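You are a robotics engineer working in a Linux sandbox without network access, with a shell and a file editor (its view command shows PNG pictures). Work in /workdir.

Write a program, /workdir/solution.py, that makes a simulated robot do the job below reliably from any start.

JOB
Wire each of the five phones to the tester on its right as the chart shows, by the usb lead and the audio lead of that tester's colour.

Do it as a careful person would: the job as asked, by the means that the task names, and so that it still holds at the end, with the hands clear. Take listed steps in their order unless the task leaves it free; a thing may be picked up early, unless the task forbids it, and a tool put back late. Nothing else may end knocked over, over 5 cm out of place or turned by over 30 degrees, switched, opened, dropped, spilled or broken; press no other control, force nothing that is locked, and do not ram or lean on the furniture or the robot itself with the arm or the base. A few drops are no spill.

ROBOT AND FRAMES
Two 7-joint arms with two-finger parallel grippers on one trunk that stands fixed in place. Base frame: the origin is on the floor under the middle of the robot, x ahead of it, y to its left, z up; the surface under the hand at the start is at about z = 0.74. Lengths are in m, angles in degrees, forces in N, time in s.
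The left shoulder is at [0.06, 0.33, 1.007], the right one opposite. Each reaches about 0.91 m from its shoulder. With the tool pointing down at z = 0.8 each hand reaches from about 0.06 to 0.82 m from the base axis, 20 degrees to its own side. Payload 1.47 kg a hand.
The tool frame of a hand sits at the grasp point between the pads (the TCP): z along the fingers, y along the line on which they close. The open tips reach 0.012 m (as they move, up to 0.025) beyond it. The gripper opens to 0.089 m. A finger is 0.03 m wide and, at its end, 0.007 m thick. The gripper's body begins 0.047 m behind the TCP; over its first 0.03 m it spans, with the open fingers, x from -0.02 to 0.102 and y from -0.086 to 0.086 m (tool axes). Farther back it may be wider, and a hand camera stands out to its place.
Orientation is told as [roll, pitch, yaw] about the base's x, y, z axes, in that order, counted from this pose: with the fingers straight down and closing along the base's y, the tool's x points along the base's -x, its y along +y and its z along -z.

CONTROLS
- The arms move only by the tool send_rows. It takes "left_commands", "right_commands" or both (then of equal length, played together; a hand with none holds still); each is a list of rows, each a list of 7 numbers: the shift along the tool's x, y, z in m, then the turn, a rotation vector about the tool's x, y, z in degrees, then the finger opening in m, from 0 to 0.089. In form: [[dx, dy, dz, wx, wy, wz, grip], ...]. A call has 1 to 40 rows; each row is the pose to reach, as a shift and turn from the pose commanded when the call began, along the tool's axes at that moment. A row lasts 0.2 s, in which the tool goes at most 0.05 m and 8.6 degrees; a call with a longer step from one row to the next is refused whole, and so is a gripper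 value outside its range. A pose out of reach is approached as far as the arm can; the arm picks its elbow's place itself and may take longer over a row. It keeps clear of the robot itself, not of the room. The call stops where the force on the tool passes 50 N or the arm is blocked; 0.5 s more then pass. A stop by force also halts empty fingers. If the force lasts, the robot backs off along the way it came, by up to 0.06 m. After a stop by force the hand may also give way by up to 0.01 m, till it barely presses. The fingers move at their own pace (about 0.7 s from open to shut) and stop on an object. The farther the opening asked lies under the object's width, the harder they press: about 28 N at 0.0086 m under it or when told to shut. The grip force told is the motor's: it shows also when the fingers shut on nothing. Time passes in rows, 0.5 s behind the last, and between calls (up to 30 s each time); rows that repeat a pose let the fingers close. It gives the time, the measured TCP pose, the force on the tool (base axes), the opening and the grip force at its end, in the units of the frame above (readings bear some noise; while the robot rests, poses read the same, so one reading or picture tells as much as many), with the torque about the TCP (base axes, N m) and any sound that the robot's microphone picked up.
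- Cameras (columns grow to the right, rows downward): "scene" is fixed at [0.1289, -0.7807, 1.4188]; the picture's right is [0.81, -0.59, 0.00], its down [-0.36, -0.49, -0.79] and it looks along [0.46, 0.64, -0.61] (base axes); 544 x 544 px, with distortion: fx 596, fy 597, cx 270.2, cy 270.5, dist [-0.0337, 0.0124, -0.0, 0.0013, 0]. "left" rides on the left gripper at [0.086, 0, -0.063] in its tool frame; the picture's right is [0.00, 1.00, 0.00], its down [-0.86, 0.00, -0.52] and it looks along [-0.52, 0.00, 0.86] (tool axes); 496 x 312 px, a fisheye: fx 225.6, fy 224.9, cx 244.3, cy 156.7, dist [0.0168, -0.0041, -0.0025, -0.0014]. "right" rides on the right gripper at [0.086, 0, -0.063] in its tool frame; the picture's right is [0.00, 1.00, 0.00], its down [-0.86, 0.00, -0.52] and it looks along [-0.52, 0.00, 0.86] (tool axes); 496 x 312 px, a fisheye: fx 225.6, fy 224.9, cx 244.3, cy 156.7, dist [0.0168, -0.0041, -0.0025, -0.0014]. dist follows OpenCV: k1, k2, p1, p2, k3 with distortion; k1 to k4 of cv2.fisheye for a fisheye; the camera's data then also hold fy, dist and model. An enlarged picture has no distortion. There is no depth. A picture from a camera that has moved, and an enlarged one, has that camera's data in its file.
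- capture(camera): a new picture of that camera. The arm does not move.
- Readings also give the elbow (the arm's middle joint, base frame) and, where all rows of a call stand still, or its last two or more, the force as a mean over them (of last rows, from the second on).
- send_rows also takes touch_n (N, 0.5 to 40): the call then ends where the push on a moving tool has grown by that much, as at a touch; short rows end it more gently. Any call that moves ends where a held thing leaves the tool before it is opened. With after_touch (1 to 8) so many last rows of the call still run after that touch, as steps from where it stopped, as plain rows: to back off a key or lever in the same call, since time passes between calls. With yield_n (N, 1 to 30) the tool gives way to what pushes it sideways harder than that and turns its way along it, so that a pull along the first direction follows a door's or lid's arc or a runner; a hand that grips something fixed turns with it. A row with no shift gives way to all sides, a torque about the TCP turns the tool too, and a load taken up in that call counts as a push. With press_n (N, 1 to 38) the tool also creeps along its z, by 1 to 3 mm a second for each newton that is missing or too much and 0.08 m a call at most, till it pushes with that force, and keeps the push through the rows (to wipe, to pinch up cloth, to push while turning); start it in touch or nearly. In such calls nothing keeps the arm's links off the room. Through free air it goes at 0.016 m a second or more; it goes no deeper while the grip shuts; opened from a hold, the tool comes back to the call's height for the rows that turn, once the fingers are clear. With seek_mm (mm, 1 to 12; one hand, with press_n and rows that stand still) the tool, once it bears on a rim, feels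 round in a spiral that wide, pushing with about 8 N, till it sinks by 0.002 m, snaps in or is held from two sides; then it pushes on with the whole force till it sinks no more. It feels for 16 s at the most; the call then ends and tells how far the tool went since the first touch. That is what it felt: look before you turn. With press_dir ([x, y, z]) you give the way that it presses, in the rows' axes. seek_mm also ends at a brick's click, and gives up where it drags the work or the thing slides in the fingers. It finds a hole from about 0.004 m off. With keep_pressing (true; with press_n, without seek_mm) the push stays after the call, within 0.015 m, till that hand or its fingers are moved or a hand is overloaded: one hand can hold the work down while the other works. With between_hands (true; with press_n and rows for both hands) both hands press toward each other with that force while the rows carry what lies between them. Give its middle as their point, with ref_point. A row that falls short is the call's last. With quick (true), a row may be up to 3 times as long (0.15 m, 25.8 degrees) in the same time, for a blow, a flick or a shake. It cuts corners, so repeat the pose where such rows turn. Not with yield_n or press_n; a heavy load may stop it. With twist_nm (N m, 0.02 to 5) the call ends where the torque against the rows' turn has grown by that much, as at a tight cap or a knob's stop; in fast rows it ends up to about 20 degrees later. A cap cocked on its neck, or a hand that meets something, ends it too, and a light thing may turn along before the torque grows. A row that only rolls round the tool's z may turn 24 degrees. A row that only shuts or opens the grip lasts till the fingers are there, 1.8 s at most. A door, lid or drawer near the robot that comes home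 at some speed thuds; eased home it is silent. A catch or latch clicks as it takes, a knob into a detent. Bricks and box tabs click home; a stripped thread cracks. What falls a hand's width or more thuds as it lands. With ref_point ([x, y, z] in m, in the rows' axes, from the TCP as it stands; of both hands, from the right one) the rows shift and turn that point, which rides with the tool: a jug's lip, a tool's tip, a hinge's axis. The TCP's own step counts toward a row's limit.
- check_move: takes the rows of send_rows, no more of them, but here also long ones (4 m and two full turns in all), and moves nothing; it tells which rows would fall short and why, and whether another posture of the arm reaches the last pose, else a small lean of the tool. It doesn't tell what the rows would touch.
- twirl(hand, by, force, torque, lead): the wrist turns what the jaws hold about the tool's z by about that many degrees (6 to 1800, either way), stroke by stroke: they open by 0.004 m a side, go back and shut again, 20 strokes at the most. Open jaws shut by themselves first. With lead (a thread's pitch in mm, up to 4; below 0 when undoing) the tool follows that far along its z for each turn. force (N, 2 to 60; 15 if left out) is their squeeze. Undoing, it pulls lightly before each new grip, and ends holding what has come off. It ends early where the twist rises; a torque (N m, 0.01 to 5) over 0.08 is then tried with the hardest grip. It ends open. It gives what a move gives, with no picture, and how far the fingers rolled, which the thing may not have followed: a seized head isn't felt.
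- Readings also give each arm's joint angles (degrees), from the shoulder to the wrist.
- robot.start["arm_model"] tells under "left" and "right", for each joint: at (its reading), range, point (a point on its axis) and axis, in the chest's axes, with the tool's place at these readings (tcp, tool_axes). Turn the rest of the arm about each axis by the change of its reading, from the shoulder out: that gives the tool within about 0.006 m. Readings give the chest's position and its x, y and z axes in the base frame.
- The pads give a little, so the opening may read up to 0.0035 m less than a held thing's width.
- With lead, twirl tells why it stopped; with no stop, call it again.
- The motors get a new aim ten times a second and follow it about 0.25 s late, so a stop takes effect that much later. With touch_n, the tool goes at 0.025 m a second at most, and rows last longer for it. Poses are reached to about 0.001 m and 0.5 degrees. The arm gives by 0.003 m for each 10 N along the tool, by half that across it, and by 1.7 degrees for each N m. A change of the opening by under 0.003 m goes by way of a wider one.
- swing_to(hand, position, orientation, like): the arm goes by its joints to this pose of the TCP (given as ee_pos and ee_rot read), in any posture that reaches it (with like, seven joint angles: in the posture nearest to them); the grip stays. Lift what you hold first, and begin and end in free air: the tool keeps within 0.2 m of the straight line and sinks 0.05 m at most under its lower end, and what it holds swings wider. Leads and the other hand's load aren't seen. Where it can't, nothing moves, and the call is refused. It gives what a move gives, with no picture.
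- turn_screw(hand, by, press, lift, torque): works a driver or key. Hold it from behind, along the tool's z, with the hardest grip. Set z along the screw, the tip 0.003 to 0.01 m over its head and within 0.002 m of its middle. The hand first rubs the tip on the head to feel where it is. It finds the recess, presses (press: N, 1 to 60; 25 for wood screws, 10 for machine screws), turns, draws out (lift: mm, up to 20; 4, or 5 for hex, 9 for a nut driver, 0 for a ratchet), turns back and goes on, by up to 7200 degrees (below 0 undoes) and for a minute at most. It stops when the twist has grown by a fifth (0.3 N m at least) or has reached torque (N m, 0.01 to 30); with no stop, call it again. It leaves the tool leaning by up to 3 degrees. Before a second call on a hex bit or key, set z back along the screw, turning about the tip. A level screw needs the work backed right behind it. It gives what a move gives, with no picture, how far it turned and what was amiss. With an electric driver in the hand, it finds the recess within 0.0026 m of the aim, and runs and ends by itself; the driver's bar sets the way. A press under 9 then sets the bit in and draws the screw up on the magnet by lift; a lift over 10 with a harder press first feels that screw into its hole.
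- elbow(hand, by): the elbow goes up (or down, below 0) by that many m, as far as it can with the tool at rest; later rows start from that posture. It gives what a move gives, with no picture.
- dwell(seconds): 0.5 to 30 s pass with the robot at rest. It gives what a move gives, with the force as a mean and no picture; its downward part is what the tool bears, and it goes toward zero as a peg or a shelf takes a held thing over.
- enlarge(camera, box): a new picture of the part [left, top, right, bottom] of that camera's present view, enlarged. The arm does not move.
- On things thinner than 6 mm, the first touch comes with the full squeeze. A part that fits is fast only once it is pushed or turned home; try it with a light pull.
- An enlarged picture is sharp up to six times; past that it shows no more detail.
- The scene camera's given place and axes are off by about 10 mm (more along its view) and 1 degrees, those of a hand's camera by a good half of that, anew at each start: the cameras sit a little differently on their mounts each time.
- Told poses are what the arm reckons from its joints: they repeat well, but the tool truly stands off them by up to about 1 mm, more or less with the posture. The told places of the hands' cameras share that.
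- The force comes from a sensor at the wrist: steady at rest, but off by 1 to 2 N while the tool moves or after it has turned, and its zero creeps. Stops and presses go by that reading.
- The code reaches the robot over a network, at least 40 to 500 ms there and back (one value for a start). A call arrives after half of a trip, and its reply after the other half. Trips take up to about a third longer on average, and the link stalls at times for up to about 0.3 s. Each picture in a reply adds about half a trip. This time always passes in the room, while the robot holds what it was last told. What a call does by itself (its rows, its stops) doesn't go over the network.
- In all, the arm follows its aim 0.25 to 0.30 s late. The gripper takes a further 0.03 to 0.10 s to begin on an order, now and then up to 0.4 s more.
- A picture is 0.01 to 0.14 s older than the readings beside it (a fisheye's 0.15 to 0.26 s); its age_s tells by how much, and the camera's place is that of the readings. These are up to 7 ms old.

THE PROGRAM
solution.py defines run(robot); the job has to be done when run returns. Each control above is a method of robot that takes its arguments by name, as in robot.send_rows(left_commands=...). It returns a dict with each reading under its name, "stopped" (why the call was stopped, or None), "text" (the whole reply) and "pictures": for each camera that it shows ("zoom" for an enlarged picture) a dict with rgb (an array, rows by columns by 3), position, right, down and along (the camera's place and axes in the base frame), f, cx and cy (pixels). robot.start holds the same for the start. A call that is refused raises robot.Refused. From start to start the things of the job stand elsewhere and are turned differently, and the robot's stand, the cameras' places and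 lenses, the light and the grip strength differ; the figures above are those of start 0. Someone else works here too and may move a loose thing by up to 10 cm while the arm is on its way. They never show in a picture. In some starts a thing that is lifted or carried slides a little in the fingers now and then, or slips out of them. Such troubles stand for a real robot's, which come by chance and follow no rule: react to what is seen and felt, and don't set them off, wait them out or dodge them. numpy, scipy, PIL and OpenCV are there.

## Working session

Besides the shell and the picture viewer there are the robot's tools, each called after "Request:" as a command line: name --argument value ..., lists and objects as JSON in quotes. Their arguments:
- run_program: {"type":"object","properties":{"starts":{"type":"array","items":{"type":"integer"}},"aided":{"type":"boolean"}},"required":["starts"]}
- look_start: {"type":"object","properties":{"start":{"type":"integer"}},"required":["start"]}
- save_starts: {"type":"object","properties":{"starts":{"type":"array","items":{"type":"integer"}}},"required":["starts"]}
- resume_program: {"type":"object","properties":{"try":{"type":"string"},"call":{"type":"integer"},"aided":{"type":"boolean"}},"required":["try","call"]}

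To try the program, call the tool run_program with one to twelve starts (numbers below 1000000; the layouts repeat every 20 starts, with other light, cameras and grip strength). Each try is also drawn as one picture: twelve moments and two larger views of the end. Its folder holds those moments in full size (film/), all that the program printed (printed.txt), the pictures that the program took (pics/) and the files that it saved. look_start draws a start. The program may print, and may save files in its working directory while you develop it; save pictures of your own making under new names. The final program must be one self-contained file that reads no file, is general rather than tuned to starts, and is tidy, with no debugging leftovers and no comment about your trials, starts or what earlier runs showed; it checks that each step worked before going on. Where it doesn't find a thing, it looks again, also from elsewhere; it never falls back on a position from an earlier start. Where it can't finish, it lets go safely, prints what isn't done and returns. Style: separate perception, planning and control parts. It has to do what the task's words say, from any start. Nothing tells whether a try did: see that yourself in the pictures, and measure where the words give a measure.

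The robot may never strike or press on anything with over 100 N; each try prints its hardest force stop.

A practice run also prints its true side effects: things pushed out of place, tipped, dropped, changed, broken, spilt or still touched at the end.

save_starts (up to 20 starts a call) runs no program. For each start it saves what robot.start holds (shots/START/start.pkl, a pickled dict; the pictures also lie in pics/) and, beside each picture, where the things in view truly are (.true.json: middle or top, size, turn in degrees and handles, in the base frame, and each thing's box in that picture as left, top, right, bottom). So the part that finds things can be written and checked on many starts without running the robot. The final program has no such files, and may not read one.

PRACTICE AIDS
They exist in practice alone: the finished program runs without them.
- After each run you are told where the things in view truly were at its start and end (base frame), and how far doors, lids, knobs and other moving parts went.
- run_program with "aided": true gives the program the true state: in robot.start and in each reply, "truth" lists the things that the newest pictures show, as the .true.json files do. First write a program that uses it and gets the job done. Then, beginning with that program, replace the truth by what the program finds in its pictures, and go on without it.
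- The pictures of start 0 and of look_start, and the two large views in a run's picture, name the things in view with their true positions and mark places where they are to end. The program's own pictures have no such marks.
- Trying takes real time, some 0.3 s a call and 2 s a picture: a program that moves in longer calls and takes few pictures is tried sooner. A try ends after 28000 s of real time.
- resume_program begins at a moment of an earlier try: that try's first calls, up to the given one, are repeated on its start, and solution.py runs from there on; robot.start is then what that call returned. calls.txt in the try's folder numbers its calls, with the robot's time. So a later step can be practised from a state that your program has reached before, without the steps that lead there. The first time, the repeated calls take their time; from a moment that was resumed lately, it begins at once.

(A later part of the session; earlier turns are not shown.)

```bash
cd /workdir && cat src/30_leads.py
```

```text
# ======================================================================================
# Perception: plugs and cables
# ======================================================================================

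TRACE_STEP = 4 * MM


@dataclass(eq=False)
class Plug:
    """A plug's body as seen: its middle on the table, the way that it points and its size."""
    colour: str
    middle: complex
    yaw: float
    length: float
    width: float
    misfit: float = 0.0

    def at(self, offsets):
        return self.middle + offsets * heading(self.yaw)

    @property
    def front(self):
        return self.at(self.length / 2)

    @property
    def tail(self):
        return self.at(-self.length / 2 - RELIEF_LENGTH)

    def unlikeness(self, kind):
        """How badly its size fits that kind, lying flat or on its side, in mm."""
        shape = PLUGS[kind]
        across = min(abs(self.width - shape.width), abs(self.width - BODY_HEIGHT) + 1.5 * MM)
        return (across + 0.4 * abs(self.length - shape.length)) / MM

    @property
    def kind(self):
        return min(PLUGS, key=self.unlikeness)

    def outline(self, margin=0.0):
        return self.at(rectangle(-self.length / 2 - margin, self.length / 2 + margin, self.width / 2 + margin))

    def pin_outline(self):
        shape = PLUGS[self.kind]
        return self.at(rectangle(0, self.length / 2 + shape.pin_length, shape.mouth[0]))


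def outside_of_plug(offsets, length, width, slant):
    """How far offsets lie outside of the outline of a rounded body and its sleeve, seen at a slant."""
    ahead, left = offsets.real, np.abs(offsets.imag)
    sweep = slant * BODY_HEIGHT / 3
    normal = 1j * heading(np.angle(slant))
    body = reduce(np.maximum, [np.abs(ahead) - length / 2 - abs(sweep.real), left - width / 2 - abs(sweep.imag),
                               np.abs((offsets / normal).real) - abs(normal.real) * length / 2 - abs(normal.imag) * width / 2])
    radius = np.interp(ahead, [-length / 2 - RELIEF_LENGTH, -length / 2], [2 * MM, SLEEVE_RADIUS])
    return np.minimum(body, np.maximum(left - radius * np.hypot(1, slant.imag), ahead))


def fit_plug(patch, guess):
    """Fits the outline of a plug to its colour in the patch. Other cables may cover it or lie beside it."""
    window = Grid(-0.021 - 0.014j, 0.022 + 0.0141j, 0.7 * MM)
    places = guess.at(window.places)
    own, other = own_and_other([patch.grid.read(strength, places) for strength in patch.strengths], guess.colour)
    trusted = np.maximum(1 - 2 * cv2.dilate(other, disc(1)), 0) * patch.grid.read(patch.seen, places)
    slant = patch.slant(guess.middle) / heading(guess.yaw)

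    def misfits(values, softness):
        outside = outside_of_plug((window.places - under(values)) / heading(values[2]), *values[3:], slant)
        gap = own - (0.5 - 0.5 * np.tanh(outside / softness))
        weights = trusted / (1 + (gap > 0) * np.square(np.square(np.maximum(outside, 0) / (2.5 * softness))))
        return np.append(gap * weights, (values[3:] - [0.023, 0.012]) / (4 * MM))

    values = np.array([0, 0, 0, guess.length, guess.width])
    for softness in (1.3 * MM, 0.7 * MM):
        fit = least_squares(misfits, values, x_scale=[MM, MM, 0.1, MM, MM], args=(softness,), max_nfev=10, ftol=3e-3)
        values = fit.x
    inside = outside_of_plug((window.places - under(values)) / heading(values[2]), *values[3:], slant) < 0
    misfit = np.sqrt(2 * fit.cost / (trusted[inside].sum() + 1)) + 0.3 * (1 - np.sum(own[inside]) / (inside.sum() + 1))
    return Plug(guess.colour, guess.at(under(values)), wrap(guess.yaw + values[2]), *values[3:], misfit)


def plug_guesses(grid, strengths, colour):
    """Rough plugs, the likeliest first: thick spots of a colour with a cable behind and none around."""
    own, other = own_and_other(strengths, colour)
    other = cv2.dilate(other, disc(grid.cells(1 * MM)))
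    bridged = np.maximum(own, np.minimum(cv2.morphologyEx(own, cv2.MORPH_CLOSE, disc(grid.cells(3.5 * MM))), other))
    thickness = cv2.distanceTransform((bridged > 0.5).astype(np.uint8), cv2.DIST_L2, 3) * grid.cell
    stride = grid.cells(1.6 * MM)
    middles = grid.places[::stride, ::stride][thickness[::stride, ::stride] > 3.1 * MM]
    middles = middles[::1 + len(middles) // 800]
    if not len(middles):
        return []
    maybe_own = np.maximum(bridged, 0.6 * other)
    yaws, widths = np.arange(0, 2 * np.pi, 12 * DEG), (0.0095, 0.015)
    aheads, sides = np.array([-9, -4.5, 0, 4.5, 9]) * MM, np.array([-1, 1])
    scores = []
    for width in widths:
        parts = [(1.0, maybe_own, lattice(aheads, sides * (width / 2 - 1.5 * MM))),
                 (0.5, maybe_own, lattice([-0.016, -0.019, -0.022], [0])),
                 (-0.5, own, lattice(aheads, sides * (width / 2 + 4 * MM))),
                 (-0.4, own, lattice([0.0175], [-0.003, 0, 0.003])),
                 (-0.3, own, lattice([-0.019], sides * 0.006))]
        scores.append(sum(weight * grid.read(image, middles[:, None, None] + np.outer(heading(yaws), offsets)).mean(axis=-1)
                          for weight, image, offsets in parts))
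    scores, guesses = np.array(scores), []
    while scores.max() > 0.9 and len(guesses) < 8:
        which, where, way = np.unravel_index(np.argmax(scores), scores.shape)
        guesses.append(Plug(colour, middles[where], yaws[way], 0.023, widths[which]))
        offsets = (middles - middles[where]) / heading(yaws[way])
        scores[:, (np.abs(offsets.real) < 0.018) & (np.abs(offsets.imag) < 0.008)] = 0
    return guesses


def trace_cable(grid, ridge, start, yaw, ends=()):
    """Follows a cable from a start by a beam search. For each plug of ends that a cable of the right
    length can reach, and under None for the best open path, gives (share of it seen, path)."""
    turns = np.array([0, -6, 6, -14, 14, -26, 26]) * DEG
    places, ways, scores = np.array([start]), heading([yaw]), np.zeros(1)
    history, results = [], {}

    def path_to(index):
        path = []
        for earlier, parents in reversed(history):
            path.append(earlier[index])
            index = parents[index]
        return np.array([start, *path[::-1]])

    for count in range(1, round(1.08 * CABLE_LENGTH / TRACE_STEP) + 1):
        ways = ways[:, None] * heading(turns)
        gains = grid.read(ridge, places[:, None, None] + ways[..., None] * [TRACE_STEP / 2, TRACE_STEP]).mean(axis=-1)
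        scores = (scores[:, None] + gains - 1.2 * turns ** 2).ravel()
        places, ways = (places[:, None] + TRACE_STEP * ways).ravel(), ways.ravel()
        order = np.argsort(-scores)
        cells = np.round(places / (2.5 * MM))
        keys = 1e6 * cells.real + 1e2 * cells.imag + np.round(np.angle(ways) / (15 * DEG))
        kept = order[np.sort(np.unique(keys[order], return_index=True)[1])[:200]]
        places, ways, scores = places[kept], ways[kept], scores[kept]
        history.append((places, kept // len(turns)))
        length = count * TRACE_STEP
        if count == round(0.88 * CABLE_LENGTH / TRACE_STEP):
            results[None] = scores[0] / count, path_to(0)
        for end in ends if length > 0.82 * CABLE_LENGTH else []:
            misses = np.abs((places - end.tail) / (3 * MM)) ** 2 + np.abs((ways - heading(end.yaw)) / 0.5) ** 2
            shares = (scores - misses - ((length - CABLE_LENGTH) / 0.015) ** 2) / count
            if shares.max() > results.get(end, (0.5,))[0]:
                results[end] = shares.max(), path_to(shares.argmax())
    return results


@dataclass(eq=False)
class End:
    """A loose end of a lead: its socket, its plug if that is seen, and its cable's path from there on in even steps."""
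    socket: Socket
    plug: Plug = None
    path: np.ndarray = None


@dataclass(eq=False)
class Lead:
    """A lead that is not yet fully plugged in."""
    ends: list
    whole: bool             # whether its cable is followed all the way from one loose plug to the other

    @property
    def key(self):
        return self.ends[0].socket.key

    @property
    def plugs(self):
        return [end.plug for end in self.ends if end.plug]

    @property
    def paths(self):
        return [end.path for end in self.ends if end.path is not None]


class Table:
    """What some views show of the leads on the table."""

    def __init__(self, views, grid, height=BODY_HEIGHT / 2):
        self.grid = grid
        self.patches = [Patch(view, grid, height) for view in views]
        self.strengths = np.zeros((len(COLOURS), *grid.shape), np.float32)
        nearest = np.full(grid.shape, np.inf)
        for patch in self.patches:
            aside = np.abs(grid.places[0].imag - patch.eye.imag)
            better = (cv2.erode(patch.seen, disc(3)) > 0.99) & (aside < nearest)
            np.copyto(self.strengths, patch.strengths, where=better)
            np.copyto(nearest, aside, where=better)
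        self.found = {}

    def plugs(self, colour):
        """The loose plugs of a colour."""
        if colour not in self.found:
            plugs = []
            for guess in plug_guesses(self.grid, self.strengths, colour):
                corners = guess.at(lattice([-0.022, 0.018], [-0.012, 0.012]))
                plug = fit_plug(max(self.patches, key=lambda patch: self.grid.read(patch.seen, corners).sum()
                                    - abs(patch.slant(guess.middle))), guess)
                is_new = all(abs(plug.middle - other.middle) > 7 * MM for other in plugs)
                on_table = abs(plug.middle.imag) < TABLE_HALF_WIDTH + 0.02
                if is_new and on_table and plug.misfit < 0.45 and plug.unlikeness(plug.kind) < 4:
                    plugs.append(plug)
            self.found[colour] = plugs
        return self.found[colour]

    def ridge(self, colour):
        """High along the middle of that colour's cables, and fair where they may be hidden or out of sight."""
        own, other = own_and_other(self.strengths, colour)
        hidden = np.maximum(other, self.grid.places.real < TABLE_FRONT - 0.06)
        return cv2.GaussianBlur(np.maximum(own, 0.55 * hidden), (0, 0), 0.7 * MM / self.grid.cell)

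    def leads(self, colour, sockets, seated):
        """The leads of a colour that have open sockets; the plugs seen are shared out by size and cable."""
        groups = [group for name in WIRING
                  if (group := [socket for socket in sockets if socket.key == (colour, name) and socket not in seated])]
        if not groups:
            return []
        plugs, ridge = self.plugs(colour)[:6], self.ridge(colour)
        traces = {plug: trace_cable(self.grid, ridge, plug.tail, plug.yaw + np.pi, set(plugs) - {plug}) for plug in plugs}

        def readings(sockets):
            for pair in product([None, *plugs], repeat=len(sockets)):
                seen = [plug for plug in pair if plug]
                if len(set(seen)) < len(seen):
                    continue
                links = [(*traces[one][other], one) for one in seen for other in seen if other in traces[one]]
                if links:
                    share, path, start = max(links, key=lambda link: link[0])
                    paths = {plug: path if plug is start else path[::-1] for plug in seen}
                else:
                    share = max((traces[plug][None][0] for plug in seen), default=0.6)
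                    paths = {plug: traces[plug][None][1] for plug in seen}
                cost = 25 * (0.8 - share) + sum(plug.unlikeness(socket.kind) + 3 * plug.misfit if plug else 8
                                                for plug, socket in zip(pair, sockets))
                if len(seen) == 2:
                    cost += 4 * (not links) + 0.5 * (seen[0].middle.imag < seen[1].middle.imag)
                yield cost, Lead([End(socket, plug, paths.get(plug)) for socket, plug in zip(sockets, pair)], bool(links))

        def shares_no_plug(choice):
            seen = [plug for _, lead in choice for plug in lead.plugs]
            return len(set(seen)) == len(seen)

        choices = filter(shares_no_plug, product(*(list(readings(group)) for group in groups)))
        leads = [lead for _, lead in min(choices, key=lambda choice: sum(cost for cost, _ in choice))]
        for lead in leads:
            if len(lead.ends) == 1 and not lead.plugs:
                lead.ends[0].path = self.path_to_rack(next(socket for socket in seated if socket.key == lead.key))
        return leads

    def path_to_rack(self, socket):
        """The path of the cable that hangs from a socket, from its far end on, or None."""
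        tail = complex(-PLUGS[socket.kind].length - RELIEF_LENGTH, socket.left)
        slant = min((patch.slant(tail) for patch in self.patches), key=abs)
        start = tail + slant * (SOCKET_HEIGHT - BODY_HEIGHT / 2)
        share, path = trace_cable(self.grid, self.ridge(socket.colour), start, np.pi)[None]
        return path[::-1] if share > 0.55 else None

    def cover(self, colour, places):
        """How strongly other colours show, instead of this one, at these places."""
        own, other = own_and_other([self.grid.read(strength, places) for strength in self.strengths], colour)
        return other * (own < 0.4)


def find_cable_again(table, colour, piece):
    """The small shift at which a piece of cable shows in another view, or None."""
    shifts = lattice(*[np.arange(-0.008, 0.0081, 0.0005)] * 2)
    shares = table.grid.read(table.ridge(colour), shifts[:, None] + piece).mean(axis=1) - 8 * np.abs(shifts)
    return shifts[shares.argmax()] if shares.max() > 0.62 else None


def patch_before_rack(view, point):
    """What a view shows round a point before the face, in the level plane through it."""
    low, high = under(point) - 0.045 - 0.02j, under(point) + 0.018 + 0.02j
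    return Patch(view, Grid(low, complex(min(high.real, -3 * MM), high.imag), 0.3 * MM), point[2])


def find_held_plug(view, socket, front):
    """The middle of the front of a held plug's body, which should be about that point, and the angle by
    which it points down; None if it is not seen. A plug that points down looks shorter; it was taken
    with its lowest edge on the table. The sleeve tells where it is sideways, as no finger hides that."""
    shape, patch = PLUGS[socket.kind], patch_before_rack(view, front)
    plug = fit_plug(patch, Plug(socket.colour, under(front) - shape.length / 2, 0.0, shape.length, shape.width))
    rear = plug.at(-plug.length / 2)
    log('fit', cmm(plug.front - under(front)), 'yaw %.1f %.1fx%.1f m%.2f' % (plug.yaw / DEG, plug.length * 1e3, plug.width * 1e3, plug.misfit))  #DBG
    if plug.misfit > 0.5 or abs(plug.front - under(front)) > 8 * MM:
        return None

    slant, droops = patch.slant(rear).real, np.arange(-12, 45, 0.5) * DEG
    sines, cosines = np.sin(droops), np.cos(droops)
    changes = ((shape.length - 2 * EDGE_RADIUS) * (cosines - 1 - slant * sines)
               + (BODY_HEIGHT - 2 * EDGE_RADIUS) * (sines + slant * (cosines - 1)))
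    best = np.argmin(np.abs(shape.held_length + changes - plug.length))
    rises = np.maximum(shape.pin_length * sines + (shape.mouth[1] - BODY_HEIGHT / 2) * cosines, -shape.length * sines)
    rise = max(rises[best], 0)

    lefts = front[1] + np.arange(-25, 26) * 0.2 * MM
    sleeve = lattice(rear.real - slant * BODY_HEIGHT / 3 - np.arange(1, 5) * MM, lefts).reshape(4, -1)
    weights = np.clip(patch.grid.read(patch.strengths[COLOURS.index(socket.colour)], sleeve).mean(axis=0) - 0.2, 1e-6, None)
    ahead = plug.front.real - rise * patch.slant(plug.front).real
    return np.array([ahead, np.average(lefts, weights=weights), front[2] + rise]), droops[best]


def seat_gap(view, socket):
    """How far the plug in a socket stands out from where a seated one ends, or None if there is none."""
    shape, patch = PLUGS[socket.kind], patch_before_rack(view, socket.point)
    rear, step = complex(-shape.seated_length, socket.left), 0.25 * MM
    aheads, lefts = np.arange(0.008, -0.012, -step), np.arange(-0.012, 0.012, step)
    own = patch.grid.read(patch.strengths[COLOURS.index(socket.colour)], rear + lattice(aheads, lefts))
    widths = own.reshape(len(aheads), -1).sum(axis=1) * step
    body = np.median(widths[:16])
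    if body < 0.7 * shape.width:
        return None
    end = aheads[np.argmax(widths < body - 0.3 * (shape.width - 2 * SLEEVE_RADIUS))]
    return -end - patch.slant(rear).real * BODY_HEIGHT / 3
```

```bash
cd /workdir && sed -n 205,235p src/40_plan.py; cat src/60_skills.py
```

```text
    grasp: Grasp
    width: float            # of what is taken
    piece: np.ndarray       # of the lead round the grasp, by which it is found again
    way: list               # of the finger tips
    landing: complex


@dataclass
class Record:
    """What has been tried with one lead."""
    steps: int = 0
    setbacks: Counter = field(default_factory=Counter)  # in plugging in, since it was last moved
    landings: list = field(default_factory=list)
    failed_grasps: list = field(default_factory=list)


def nearness(places, spots, radius=0.012):
    """About 1 for each of the spots that lies at a place, fading with the distance."""
    return sum(np.exp(-np.abs((places - spot) / radius) ** 2) for spot in spots)


def cheapest(offers):
    """The cheapest of offers (cost, step, ...)."""
    return min(offers, key=lambda offer: offer[0], default=(np.inf, None))


class Planner:
    """Keeps count of what is done and what was tried, and picks the next step from a look at the table."""

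    def __init__(self, sockets, frame):
        self.sockets, self.seated = sockets, set()
# ======================================================================================
# Control: the steps of the job
# ======================================================================================

TOUCH_FORCE, SNAG_FORCE, PUSH_FORCE = 4, 6, 16
READY_GAP = 0.046           # between the face and a plug that is being aimed
DEEPEST_SAG = 0.014         # of a cable that lies beyond the table's edge
STEEPEST_PITCH = -27 * DEG  # of a hand before a socket
ROUNDS = 90

# For the pictures in which the rack is sought: ahead and aside of the robot, height, and pitch in degrees.
SEARCH_POSES = [(0.44, 0.25, 0.29, -10), (0.36, 0.16, 0.33, -20), (0.48, 0.32, 0.30, -10)]
# For the pictures that calibrate a hand's camera: station, distance, height, then yaw, pitch and roll in degrees.
CALIBRATION_POSES = [(1, 0.17, 0.17, 0, -10, 0), (1, 0.07, 0.07, -15, -5, 0), (1, 0.07, 0.07, 45, -5, 0),
                     (1, 0.07, 0.07, 0, -10, 18), (1, 0.07, 0.07, 0, -10, -18), (1, 0.07, 0.07, 0, -32, 0),
                     (2, 0.07, 0.06, 0, 0, 0), (1, 0.07, 0.06, 0, 0, 0)]
# For the pictures of the table: the left hand's place, height and pitch in degrees, and how far aside it looks.
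SURVEY_POSES = [(-0.14 + 0.24j, 0.28, 15, (0.12, 0.37)), (-0.17 + 0.29j, 0.30, 10, (0.15, 0.46)),
                (-0.10 + 0.20j, 0.30, 20, (0.10, 0.40))]
# For the pictures of a wired station: the hand's offset from it, and how far a plug that is home may seem to stand out.
SEAT_CHECKS = [(-0.02, 1.2 * MM), (-0.04 + 0.03j, 1.6 * MM), (-0.03 - 0.02j, 2.2 * MM)]


class Worker:
    """Carries out the steps that the planner picks, and checks each of them."""

    def __init__(self, robot):
        self.body = Body(robot)
        self.hands = list(self.body.hands.values())
        self.planner = None

    # ---- Getting one's bearings

    def set_up(self):
        """Finds the rack and calibrates the hands' cameras on its sockets, from one place or another."""
        views = []
        for ahead, aside, height, pitch in SEARCH_POSES:
            for hand in self.hands:
                hand.use_frame(Frame(NOMINAL_TABLE_Z * UP), np.zeros(6))
                hand.opening = WIDE_OPEN
            self.rise({hand: pose_at(complex(ahead, hand.sign * aside), height, pitch=pitch * DEG) for hand in self.hands})
            views += [hand.look() for hand in self.hands]
            found = find_rack(views) or find_rack(views[-2:])
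            log('rack', found)  #DBG
            if found and self.calibrate_on(*found):
                return
        raise Setback("the rack of stations is not to be seen")

    def calibrate_on(self, rack, colours):
        sockets, shots = sockets_of(colours), []
        for hand in self.hands:
            hand.use_frame(rack, hand.mount_error)
        for station, distance, height, *angles in CALIBRATION_POSES:
            yaw, pitch, roll = np.radians(angles)
            middles = {hand: 1j * hand.sign * station * STATION_PITCH for hand in self.hands}
            self.body.travel({hand: pose_at(middle - distance * heading(hand.sign * yaw), height,
                                            hand.sign * yaw, pitch, hand.sign * roll) for hand, middle in middles.items()})
            shots += [(hand.side, hand.look_at(above(middle + np.array([-0.08j, 0.08j]), SOCKET_HEIGHT)).picture,
                       [socket for socket in sockets if abs(socket.left - middle.imag) < 0.07])
                      for hand, middle in middles.items()]
        fitted = calibrate(rack, shots)
        log('cal', fitted and [(f.origin, round(f.yaw / DEG, 2), e) for f, e in fitted.values()])  #DBG
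        save('cal', (rack, shots, fitted))  #DBG
        if fitted:
            self.planner = Planner(sockets, fitted["left"][0])
            for hand in self.hands:
                hand.use_frame(*fitted[hand.side])
        return bool(fitted)

    # ---- Looking and getting about

    def rise(self, goals):
        """Takes the hands to poses high over the table, where the arms can be put in order."""
        for hand in self.hands:
            if hand.pose[2] > 0.24:
                hand.mend_posture()
        self.body.travel(goals)

    def approach(self, hand, goal):
        """Brings one empty hand to its work while the other gets out of its way."""
        other, = (other for other in self.hands if other is not hand)
        goals = {hand: goal}
        if other.sign * (other.pose[1] - goal[1]) < 0.4 or other.pose[2] < 0.2:
            aside = other.frame.from_base([0.42, other.sign * 0.42, 0])
            goals[other] = pose_at(under(aside), 0.3, yaw=other.sign * 20 * DEG)
        if hand not in self.body.travel(goals):
            raise Setback("the hand did not get to its place")

    def survey(self, variant):
        """Looks at the whole table from above, with both hands."""
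        place, height, pitch, asides = SURVEY_POSES[variant % len(SURVEY_POSES)]
        for hand in self.hands:
            hand.opening = WIDE_OPEN if hand.pose[2] > 0.055 else hand.opening
        self.body.travel({hand: pose_at(complex(place.real, hand.sign * place.imag), height, pitch=pitch * DEG)
                          for hand in self.hands})
        views = [hand.look_at(above(lattice([-0.37, 0], [hand.sign * aside]), 0)) for hand in self.hands for aside in asides]
        for hand in self.hands:
            if hand.pose[2] > 0.24:
                hand.mend_posture()
        half_width = max(asides) + 0.19
        save('survey', (views, set(self.planner.seated), half_width))  #DBG
        return Table(views, Grid(complex(-0.41, -half_width), complex(-0.004, half_width), 0.8 * MM))

    def look_closely(self, hand, pose, height=BODY_HEIGHT / 2):
        """Hovers over a pose with open fingers and looks at what lies there."""
        place, yaw = under(pose), pose[5]
        hand.opening = 0.06
        self.approach(hand, raised(pose, HOVER_HEIGHT))
        view = hand.look_at(above(place + lattice([-0.05, 0.045], [-0.045, 0.045]) * heading(yaw), 0))
        low, high = place - 0.06 - 0.06j, place + 0.06 + 0.06j
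        save('close', (view, low, high, height, set(self.planner.seated)))  #DBG
        return Table([view], Grid(low, complex(min(high.real, -0.004), high.imag), 0.4 * MM), height)

    def check_seats(self):
        """Looks at each station from above, and again from elsewhere while a plug looks wrong.
        One that still looks wrong no longer counts as seated."""
        for colour in dict.fromkeys(socket.colour for socket in self.planner.sockets):
            doubtful = [socket for socket in self.planner.seated if socket.colour == colour]
            for offset, limit in SEAT_CHECKS:
                try:
                    doubtful = doubtful and self.check_station(doubtful, offset, limit)
                except Setback as e:
                    log('SETBACK seat', e)  #DBG
                    self.let_go()
            self.planner.seated -= set(doubtful)

    def check_station(self, sockets, offset, limit):
        """Gives those of the sockets whose plugs are missing or stand out; the latter are pushed on."""
        middle = 1j * np.mean([socket.left for socket in sockets])
        arm = max(self.planner.arms, key=lambda arm: arm.outwards(middle))
        hand = self.body.hands[arm.side]
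        self.approach(hand, pose_at(middle + offset, 0.13))
        view = hand.look_at(above(middle + lattice([-0.04], [-0.08, 0.08]), SOCKET_HEIGHT))
        save('seat', (view, sockets))  #DBG
        gaps = {socket: seat_gap(view, socket) for socket in sockets}
        log('gaps', sockets[0].colour, [(s.kind, g and round(g * 1e3, 1)) for s, g in gaps.items()])  #DBG
        for socket in (socket for socket, gap in gaps.items() if gap and gap > limit):
            self.press_home(arm, socket, gaps[socket])
        return [socket for socket, gap in gaps.items() if gap is None or gap > limit]

    # ---- Taking and letting go

    def take(self, hand, grasp, depth=4 * MM):
        """Goes down round a thing, to the grasp's height or till the fingers feel the table, and shuts
        them; gives its width."""
        near, low, lowest = map(grasp.pose, (0.02, 0.008, grasp.height or -depth))
        hand.opening = grasp.opening
        path = np.vstack([along_legs([hand.pose, raised(near, 0.05), near], speed=0.08), along_legs([near, low], speed=0.04)])
        if self.body.play({hand: path}):
            hand.go(lowest, speed=0.01, smoothing=1, touch_n=TOUCH_FORCE)
        if hand.measured_pose()[2] > grasp.pose(4.5 * MM)[2]:
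            raise Setback("the fingers did not get down to the table")
        return hand.grip(0.0)

    def carry(self, hand, *waypoints):
        """Moves what a hand holds, gently enough that a snagged cable pulls no plug out."""
        width = hand.width
        if hand.pose[2] < 5 * MM:
            hand.go(raised(hand.pose, 7 * MM), speed=0.03, smoothing=1)
        if not hand.go(*waypoints, rest=1, touch_n=SNAG_FORCE):
            raise Setback("the lead is caught or has slipped")
        if hand.width < 0.6 * width:
            raise Setback("the lead has slipped")

    def put_down(self, hand):
        """Lowers to the table what a hand holds, opens the fingers and raises them."""
        if hand.width > 0.8 * MM and hand.pose[2] > 5 * MM:
            hand.go(raised(hand.pose, 2 * MM), touch_n=TOUCH_FORCE)
        self.release(hand)

    def release(self, hand):
        hand.grip(hand.width + 5 * MM, raised(hand.pose, max(hand.pose[2], HOVER_HEIGHT)))

    def let_go(self):
        """Ends whatever the hands were doing; what they hold is put down clear of the rack."""
        for hand in self.hands:
            if hand.opening < hand.width:
                if hand.pose[2] > 0.02 and hand.pose[0] > -0.06:
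                    hand.go(advanced(hand.pose, -0.06 - hand.pose[0]), speed=0.04)
                self.put_down(hand)
            elif hand.pose[2] < 0.055:
                hand.go(raised(hand.pose, HOVER_HEIGHT))

    # ---- Moving a lead

    def move(self, step):
        hand, grasp = self.body.hands[step.arm.side], step.grasp
        table = self.look_closely(hand, grasp.pose(0), CABLE_RADIUS)
        shift = find_cable_again(table, step.end.socket.colour, step.piece)
        log('move', short(step), 'grasp', cmm(grasp.place), round(grasp.yaw / DEG), 'open %.1f' % (grasp.opening * 1000), grasp.height, 'shift', shift is not None and cmm(shift), 'landing', cmm(step.landing))  #DBG
        if shift is None:
            raise Setback("the lead is no longer where it was")
        width = self.take(hand, replace(grasp, place=grasp.place + shift), depth=DEEPEST_SAG)
        if not 0.27 * step.width < width < step.width + 1.1 * MM:
            raise Setback("the fingers did not get just that lead")
        self.carry(hand, *step.way)
        self.put_down(hand)

    # ---- Plugging in

    def plug_in(self, step):
        hand, socket = self.body.hands[step.arm.side], step.end.socket
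        reach = self.take_plug(hand, step)
        ready = advanced(np.append(socket.point - reach, [0, hand.pose[4], 0]), -READY_GAP + 0.1 * hand.pose[4])
        self.carry(hand, raised(hand.pose, CARRY_HEIGHT), raised(ready, CARRY_HEIGHT), ready)
        home = self.aim(hand, socket, reach)
        if home is None or not self.push_home(hand, socket, home):
            hand.go(advanced(hand.pose, ready[0] - hand.pose[0]), speed=0.04)
            self.carry(hand, raised(hand.pose, CARRY_HEIGHT), pose_at(step.refuge - GRASP_BACK / 3, CARRY_HEIGHT, 0, hand.pose[4]))
            raise Setback("the plug did not go in")
        self.release(hand)

    def take_plug(self, hand, step):
        """Finds the plug again and takes it; gives the way from the finger tips to the front of its body."""
        plug, socket = step.end.plug, step.end.socket
        table = self.look_closely(hand, pose_at(plug.at(plug.length / 2 - GRASP_BACK), 0, *step.arm.way_to_hold(plug, socket)))
        alike = [seen for seen in table.plugs(plug.colour) if seen.unlikeness(socket.kind) < plug.unlikeness(socket.kind) + 2]
        log('close', short(step), 'was', cmm(plug.middle), round(plug.yaw / DEG), [(cmm(p.middle), round(p.yaw / DEG), '%.1fx%.1f m%.2f' % (p.length * 1e3, p.width * 1e3, p.misfit)) for p in table.plugs(plug.colour)])  #DBG
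        if not alike:
            raise Setback("the plug is no longer where it was")
        plug = min(alike, key=lambda seen: abs(seen.middle - plug.middle) / 0.01 + seen.unlikeness(socket.kind))
        hold = step.arm.way_to_hold(plug, socket)
        grasp = hold and plug_grasp(plug, hold[0], Room(table, self.planner.seated))[1]
        if not grasp:
            raise Setback("the plug cannot be taken as it lies")
        log('grasp', 'open %.1f' % (grasp.opening * 1000), grasp.height, np.round(np.degrees(hold)))  #DBG
        width = self.take(hand, replace(grasp, pitch=hold[1]))
        on_its_side = abs(width - BODY_HEIGHT) < 1.1 * MM
        if on_its_side and socket.kind != "audio":
            self.tip_over(hand, step.refuge, self.planner.records[socket.key].steps)
            raise Setback("the plug lay on its side")
        if not on_its_side and abs(width - PLUGS[socket.kind].width) > 1.1 * MM:
            raise Setback("the fingers did not get just the plug")
        tips, height = hand.measured_pose(), PLUGS[socket.kind].width if on_its_side else BODY_HEIGHT
        return np.array([((plug.front - under(tips)) / heading(plug.yaw)).real, 0, height / 2 - tips[2]])

    def tip_over(self, hand, place, attempt):
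        """Lets a plug that is held on its side down aslant, so that it comes to lie flat."""
        aslant = pose_at(place, 0.032, hand.sign * 5 * DEG, roll=(-1) ** attempt * 40 * DEG)
        self.carry(hand, raised(hand.pose, CARRY_HEIGHT), raised(aslant, CARRY_HEIGHT), aslant)
        hand.grip(0.025, pose_at(place, HOVER_HEIGHT))

    def aim(self, hand, socket, reach):
        """Looks at a held plug and its socket; gives the pose at which it will be home and level,
        or None if it is not in the fingers as it should be."""
        pitch = hand.pose[4]
        hand.pose = hand.measured_pose()
        front = hand.pose[:3] + reach
        view = hand.look_at([*above(under(front) + lattice([-0.04], [-0.015, 0.015]), front[2]), socket.point + 0.014 * UP])
        save('held', (view, None, socket, front))  #DBG
        held = find_held_plug(view, socket, front)
        if held is None:
            return None
        contrast, mouth = find_socket(view, socket, 3 * MM)
        log('held', 'reach', mm(reach), 'plug', mm(held[0] - front), 'droop %.1f' % (held[1] / DEG), 'mouth', contrast > LEAST_CONTRAST and mm(mouth - socket.point))  #DBG
        front, droop = held
        tilt = max(-droop, STEEPEST_PITCH - pitch) if abs(droop) > 2.5 * DEG else 0
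        target = above(1j * (mouth[1] if contrast > LEAST_CONTRAST else socket.left), SOCKET_HEIGHT)
        return np.append(target - turn(pitch=tilt) @ (front - hand.pose[:3]), [0, pitch + tilt, 0])

    def push(self, hand, home, *lead_in):
        """Pushes on towards a pose and a little beyond; tells whether the plug snapped in."""
        start = [hand.pose, *lead_in]
        path = along_legs([start[-1], advanced(home, 7 * MM)], 0.01, smoothing=1)
        self.body.play({hand: np.vstack([along_legs(start, 0.025, smoothing=1), path]) if lead_in else path}, touch_n=PUSH_FORCE)
        log('push', self.body.heard("snap"), mm(hand.measured_pose() - home))  #DBG
        return self.body.heard("snap")

    def seek(self, hand, home):
        """Feels round for the mouth with a plug that bears on the rim; tells whether it snapped in."""
        ahead = tool_frame(hand.pose)[1][0]
        self.body.play({hand: hand.pose[None]}, press_n=PUSH_FORCE, seek_mm=4, press_dir=ahead.tolist())
        hand.pose = hand.measured_pose()
        log('seek', self.body.heard("snap"), mm(hand.measured_pose() - home))  #DBG
        return self.body.heard("snap")

    def push_home(self, hand, socket, home):
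        """Pushes the plug in; tells whether it snapped home. One that jams on its way is let go for a moment,
        so that its socket lines it up."""
        shape = PLUGS[socket.kind]
        entered = home[0] - 0.55 * shape.pin_length
        snapped = self.push(hand, home, advanced(home, -shape.pin_length - 5 * MM))
        if not snapped and hand.pose[0] < entered and hand.width > 6 * MM:
            snapped = self.seek(hand, home)
        for _ in range(2):
            if not snapped and hand.pose[0] > entered and hand.width > 6 * MM:
                hand.go(advanced(hand.measured_pose(), -1.5 * MM), smoothing=1)
                hand.grip(hand.width + 3 * MM, np.append(hand.pose[0] - 2 * MM, home[1:]))
                snapped = hand.grip(0.0) > 6 * MM and self.push(hand, home)
        hand.go(hand.measured_pose(), smoothing=1)
        return snapped

    def press_home(self, arm, socket, gap):
        """Takes a plug that stands out of its socket and pushes it on."""
        hand, pitch = self.body.hands[arm.side], min(arm.pitches_at(socket), key=abs, default=0.0)
        home = pose_at(1j * socket.left - GRASP_BACK - 4 * MM, SOCKET_HEIGHT - 3 * MM, 0, pitch)
        hand.opening = PLUGS[socket.kind].width + 5 * MM
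        self.approach(hand, raised(advanced(home, -gap), HOVER_HEIGHT))
        if hand.go(advanced(home, -gap), touch_n=TOUCH_FORCE) and hand.grip(0.0) > 6 * MM:
            self.push(hand, home)
            hand.go(hand.measured_pose(), smoothing=1)
        self.release(hand)

    # ---- The whole job

    def attempt(self, step):
        """Carries out a step; tells whether it worked."""
        try:
            self.move(step) if isinstance(step, Move) else self.plug_in(step)
        except Setback as setback:
            log('SETBACK', short(step), setback)  #DBG
            self.let_go()
            return False
        return True

    def work(self):
        self.set_up()
        vain_looks = 0
        for _ in range(ROUNDS):
            step = self.planner.next_step(self.survey(vain_looks))
            if step:
                worked = self.attempt(step)
                self.planner.note(step, worked)
            vain_looks = 0 if step else vain_looks + 1
            if not self.planner.open_sockets or vain_looks == len(SURVEY_POSES):
                seated = len(self.planner.seated)
                self.check_seats()
                if len(self.planner.seated) == seated:
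                    break

    def withdraw(self):
        self.let_go()
        self.body.travel({hand: pose_at(under(hand.frame.from_base([0.42, hand.sign * 0.28, 0])), 0.3, hand.sign * 10 * DEG)
                          for hand in self.hands})


def run(robot):
    worker = Worker(robot)
    for part in (worker.work, worker.withdraw):
        try:
            part()
        except (Setback, robot.Refused) as trouble:
            print(f"Broke off: {trouble}.")
    if worker.planner is None:
        print("Not done: no lead is plugged in.")
    else:
        print("\n".join(f"Not done: {socket}." for socket in worker.planner.open_sockets) or "All plugs are seated.")
```

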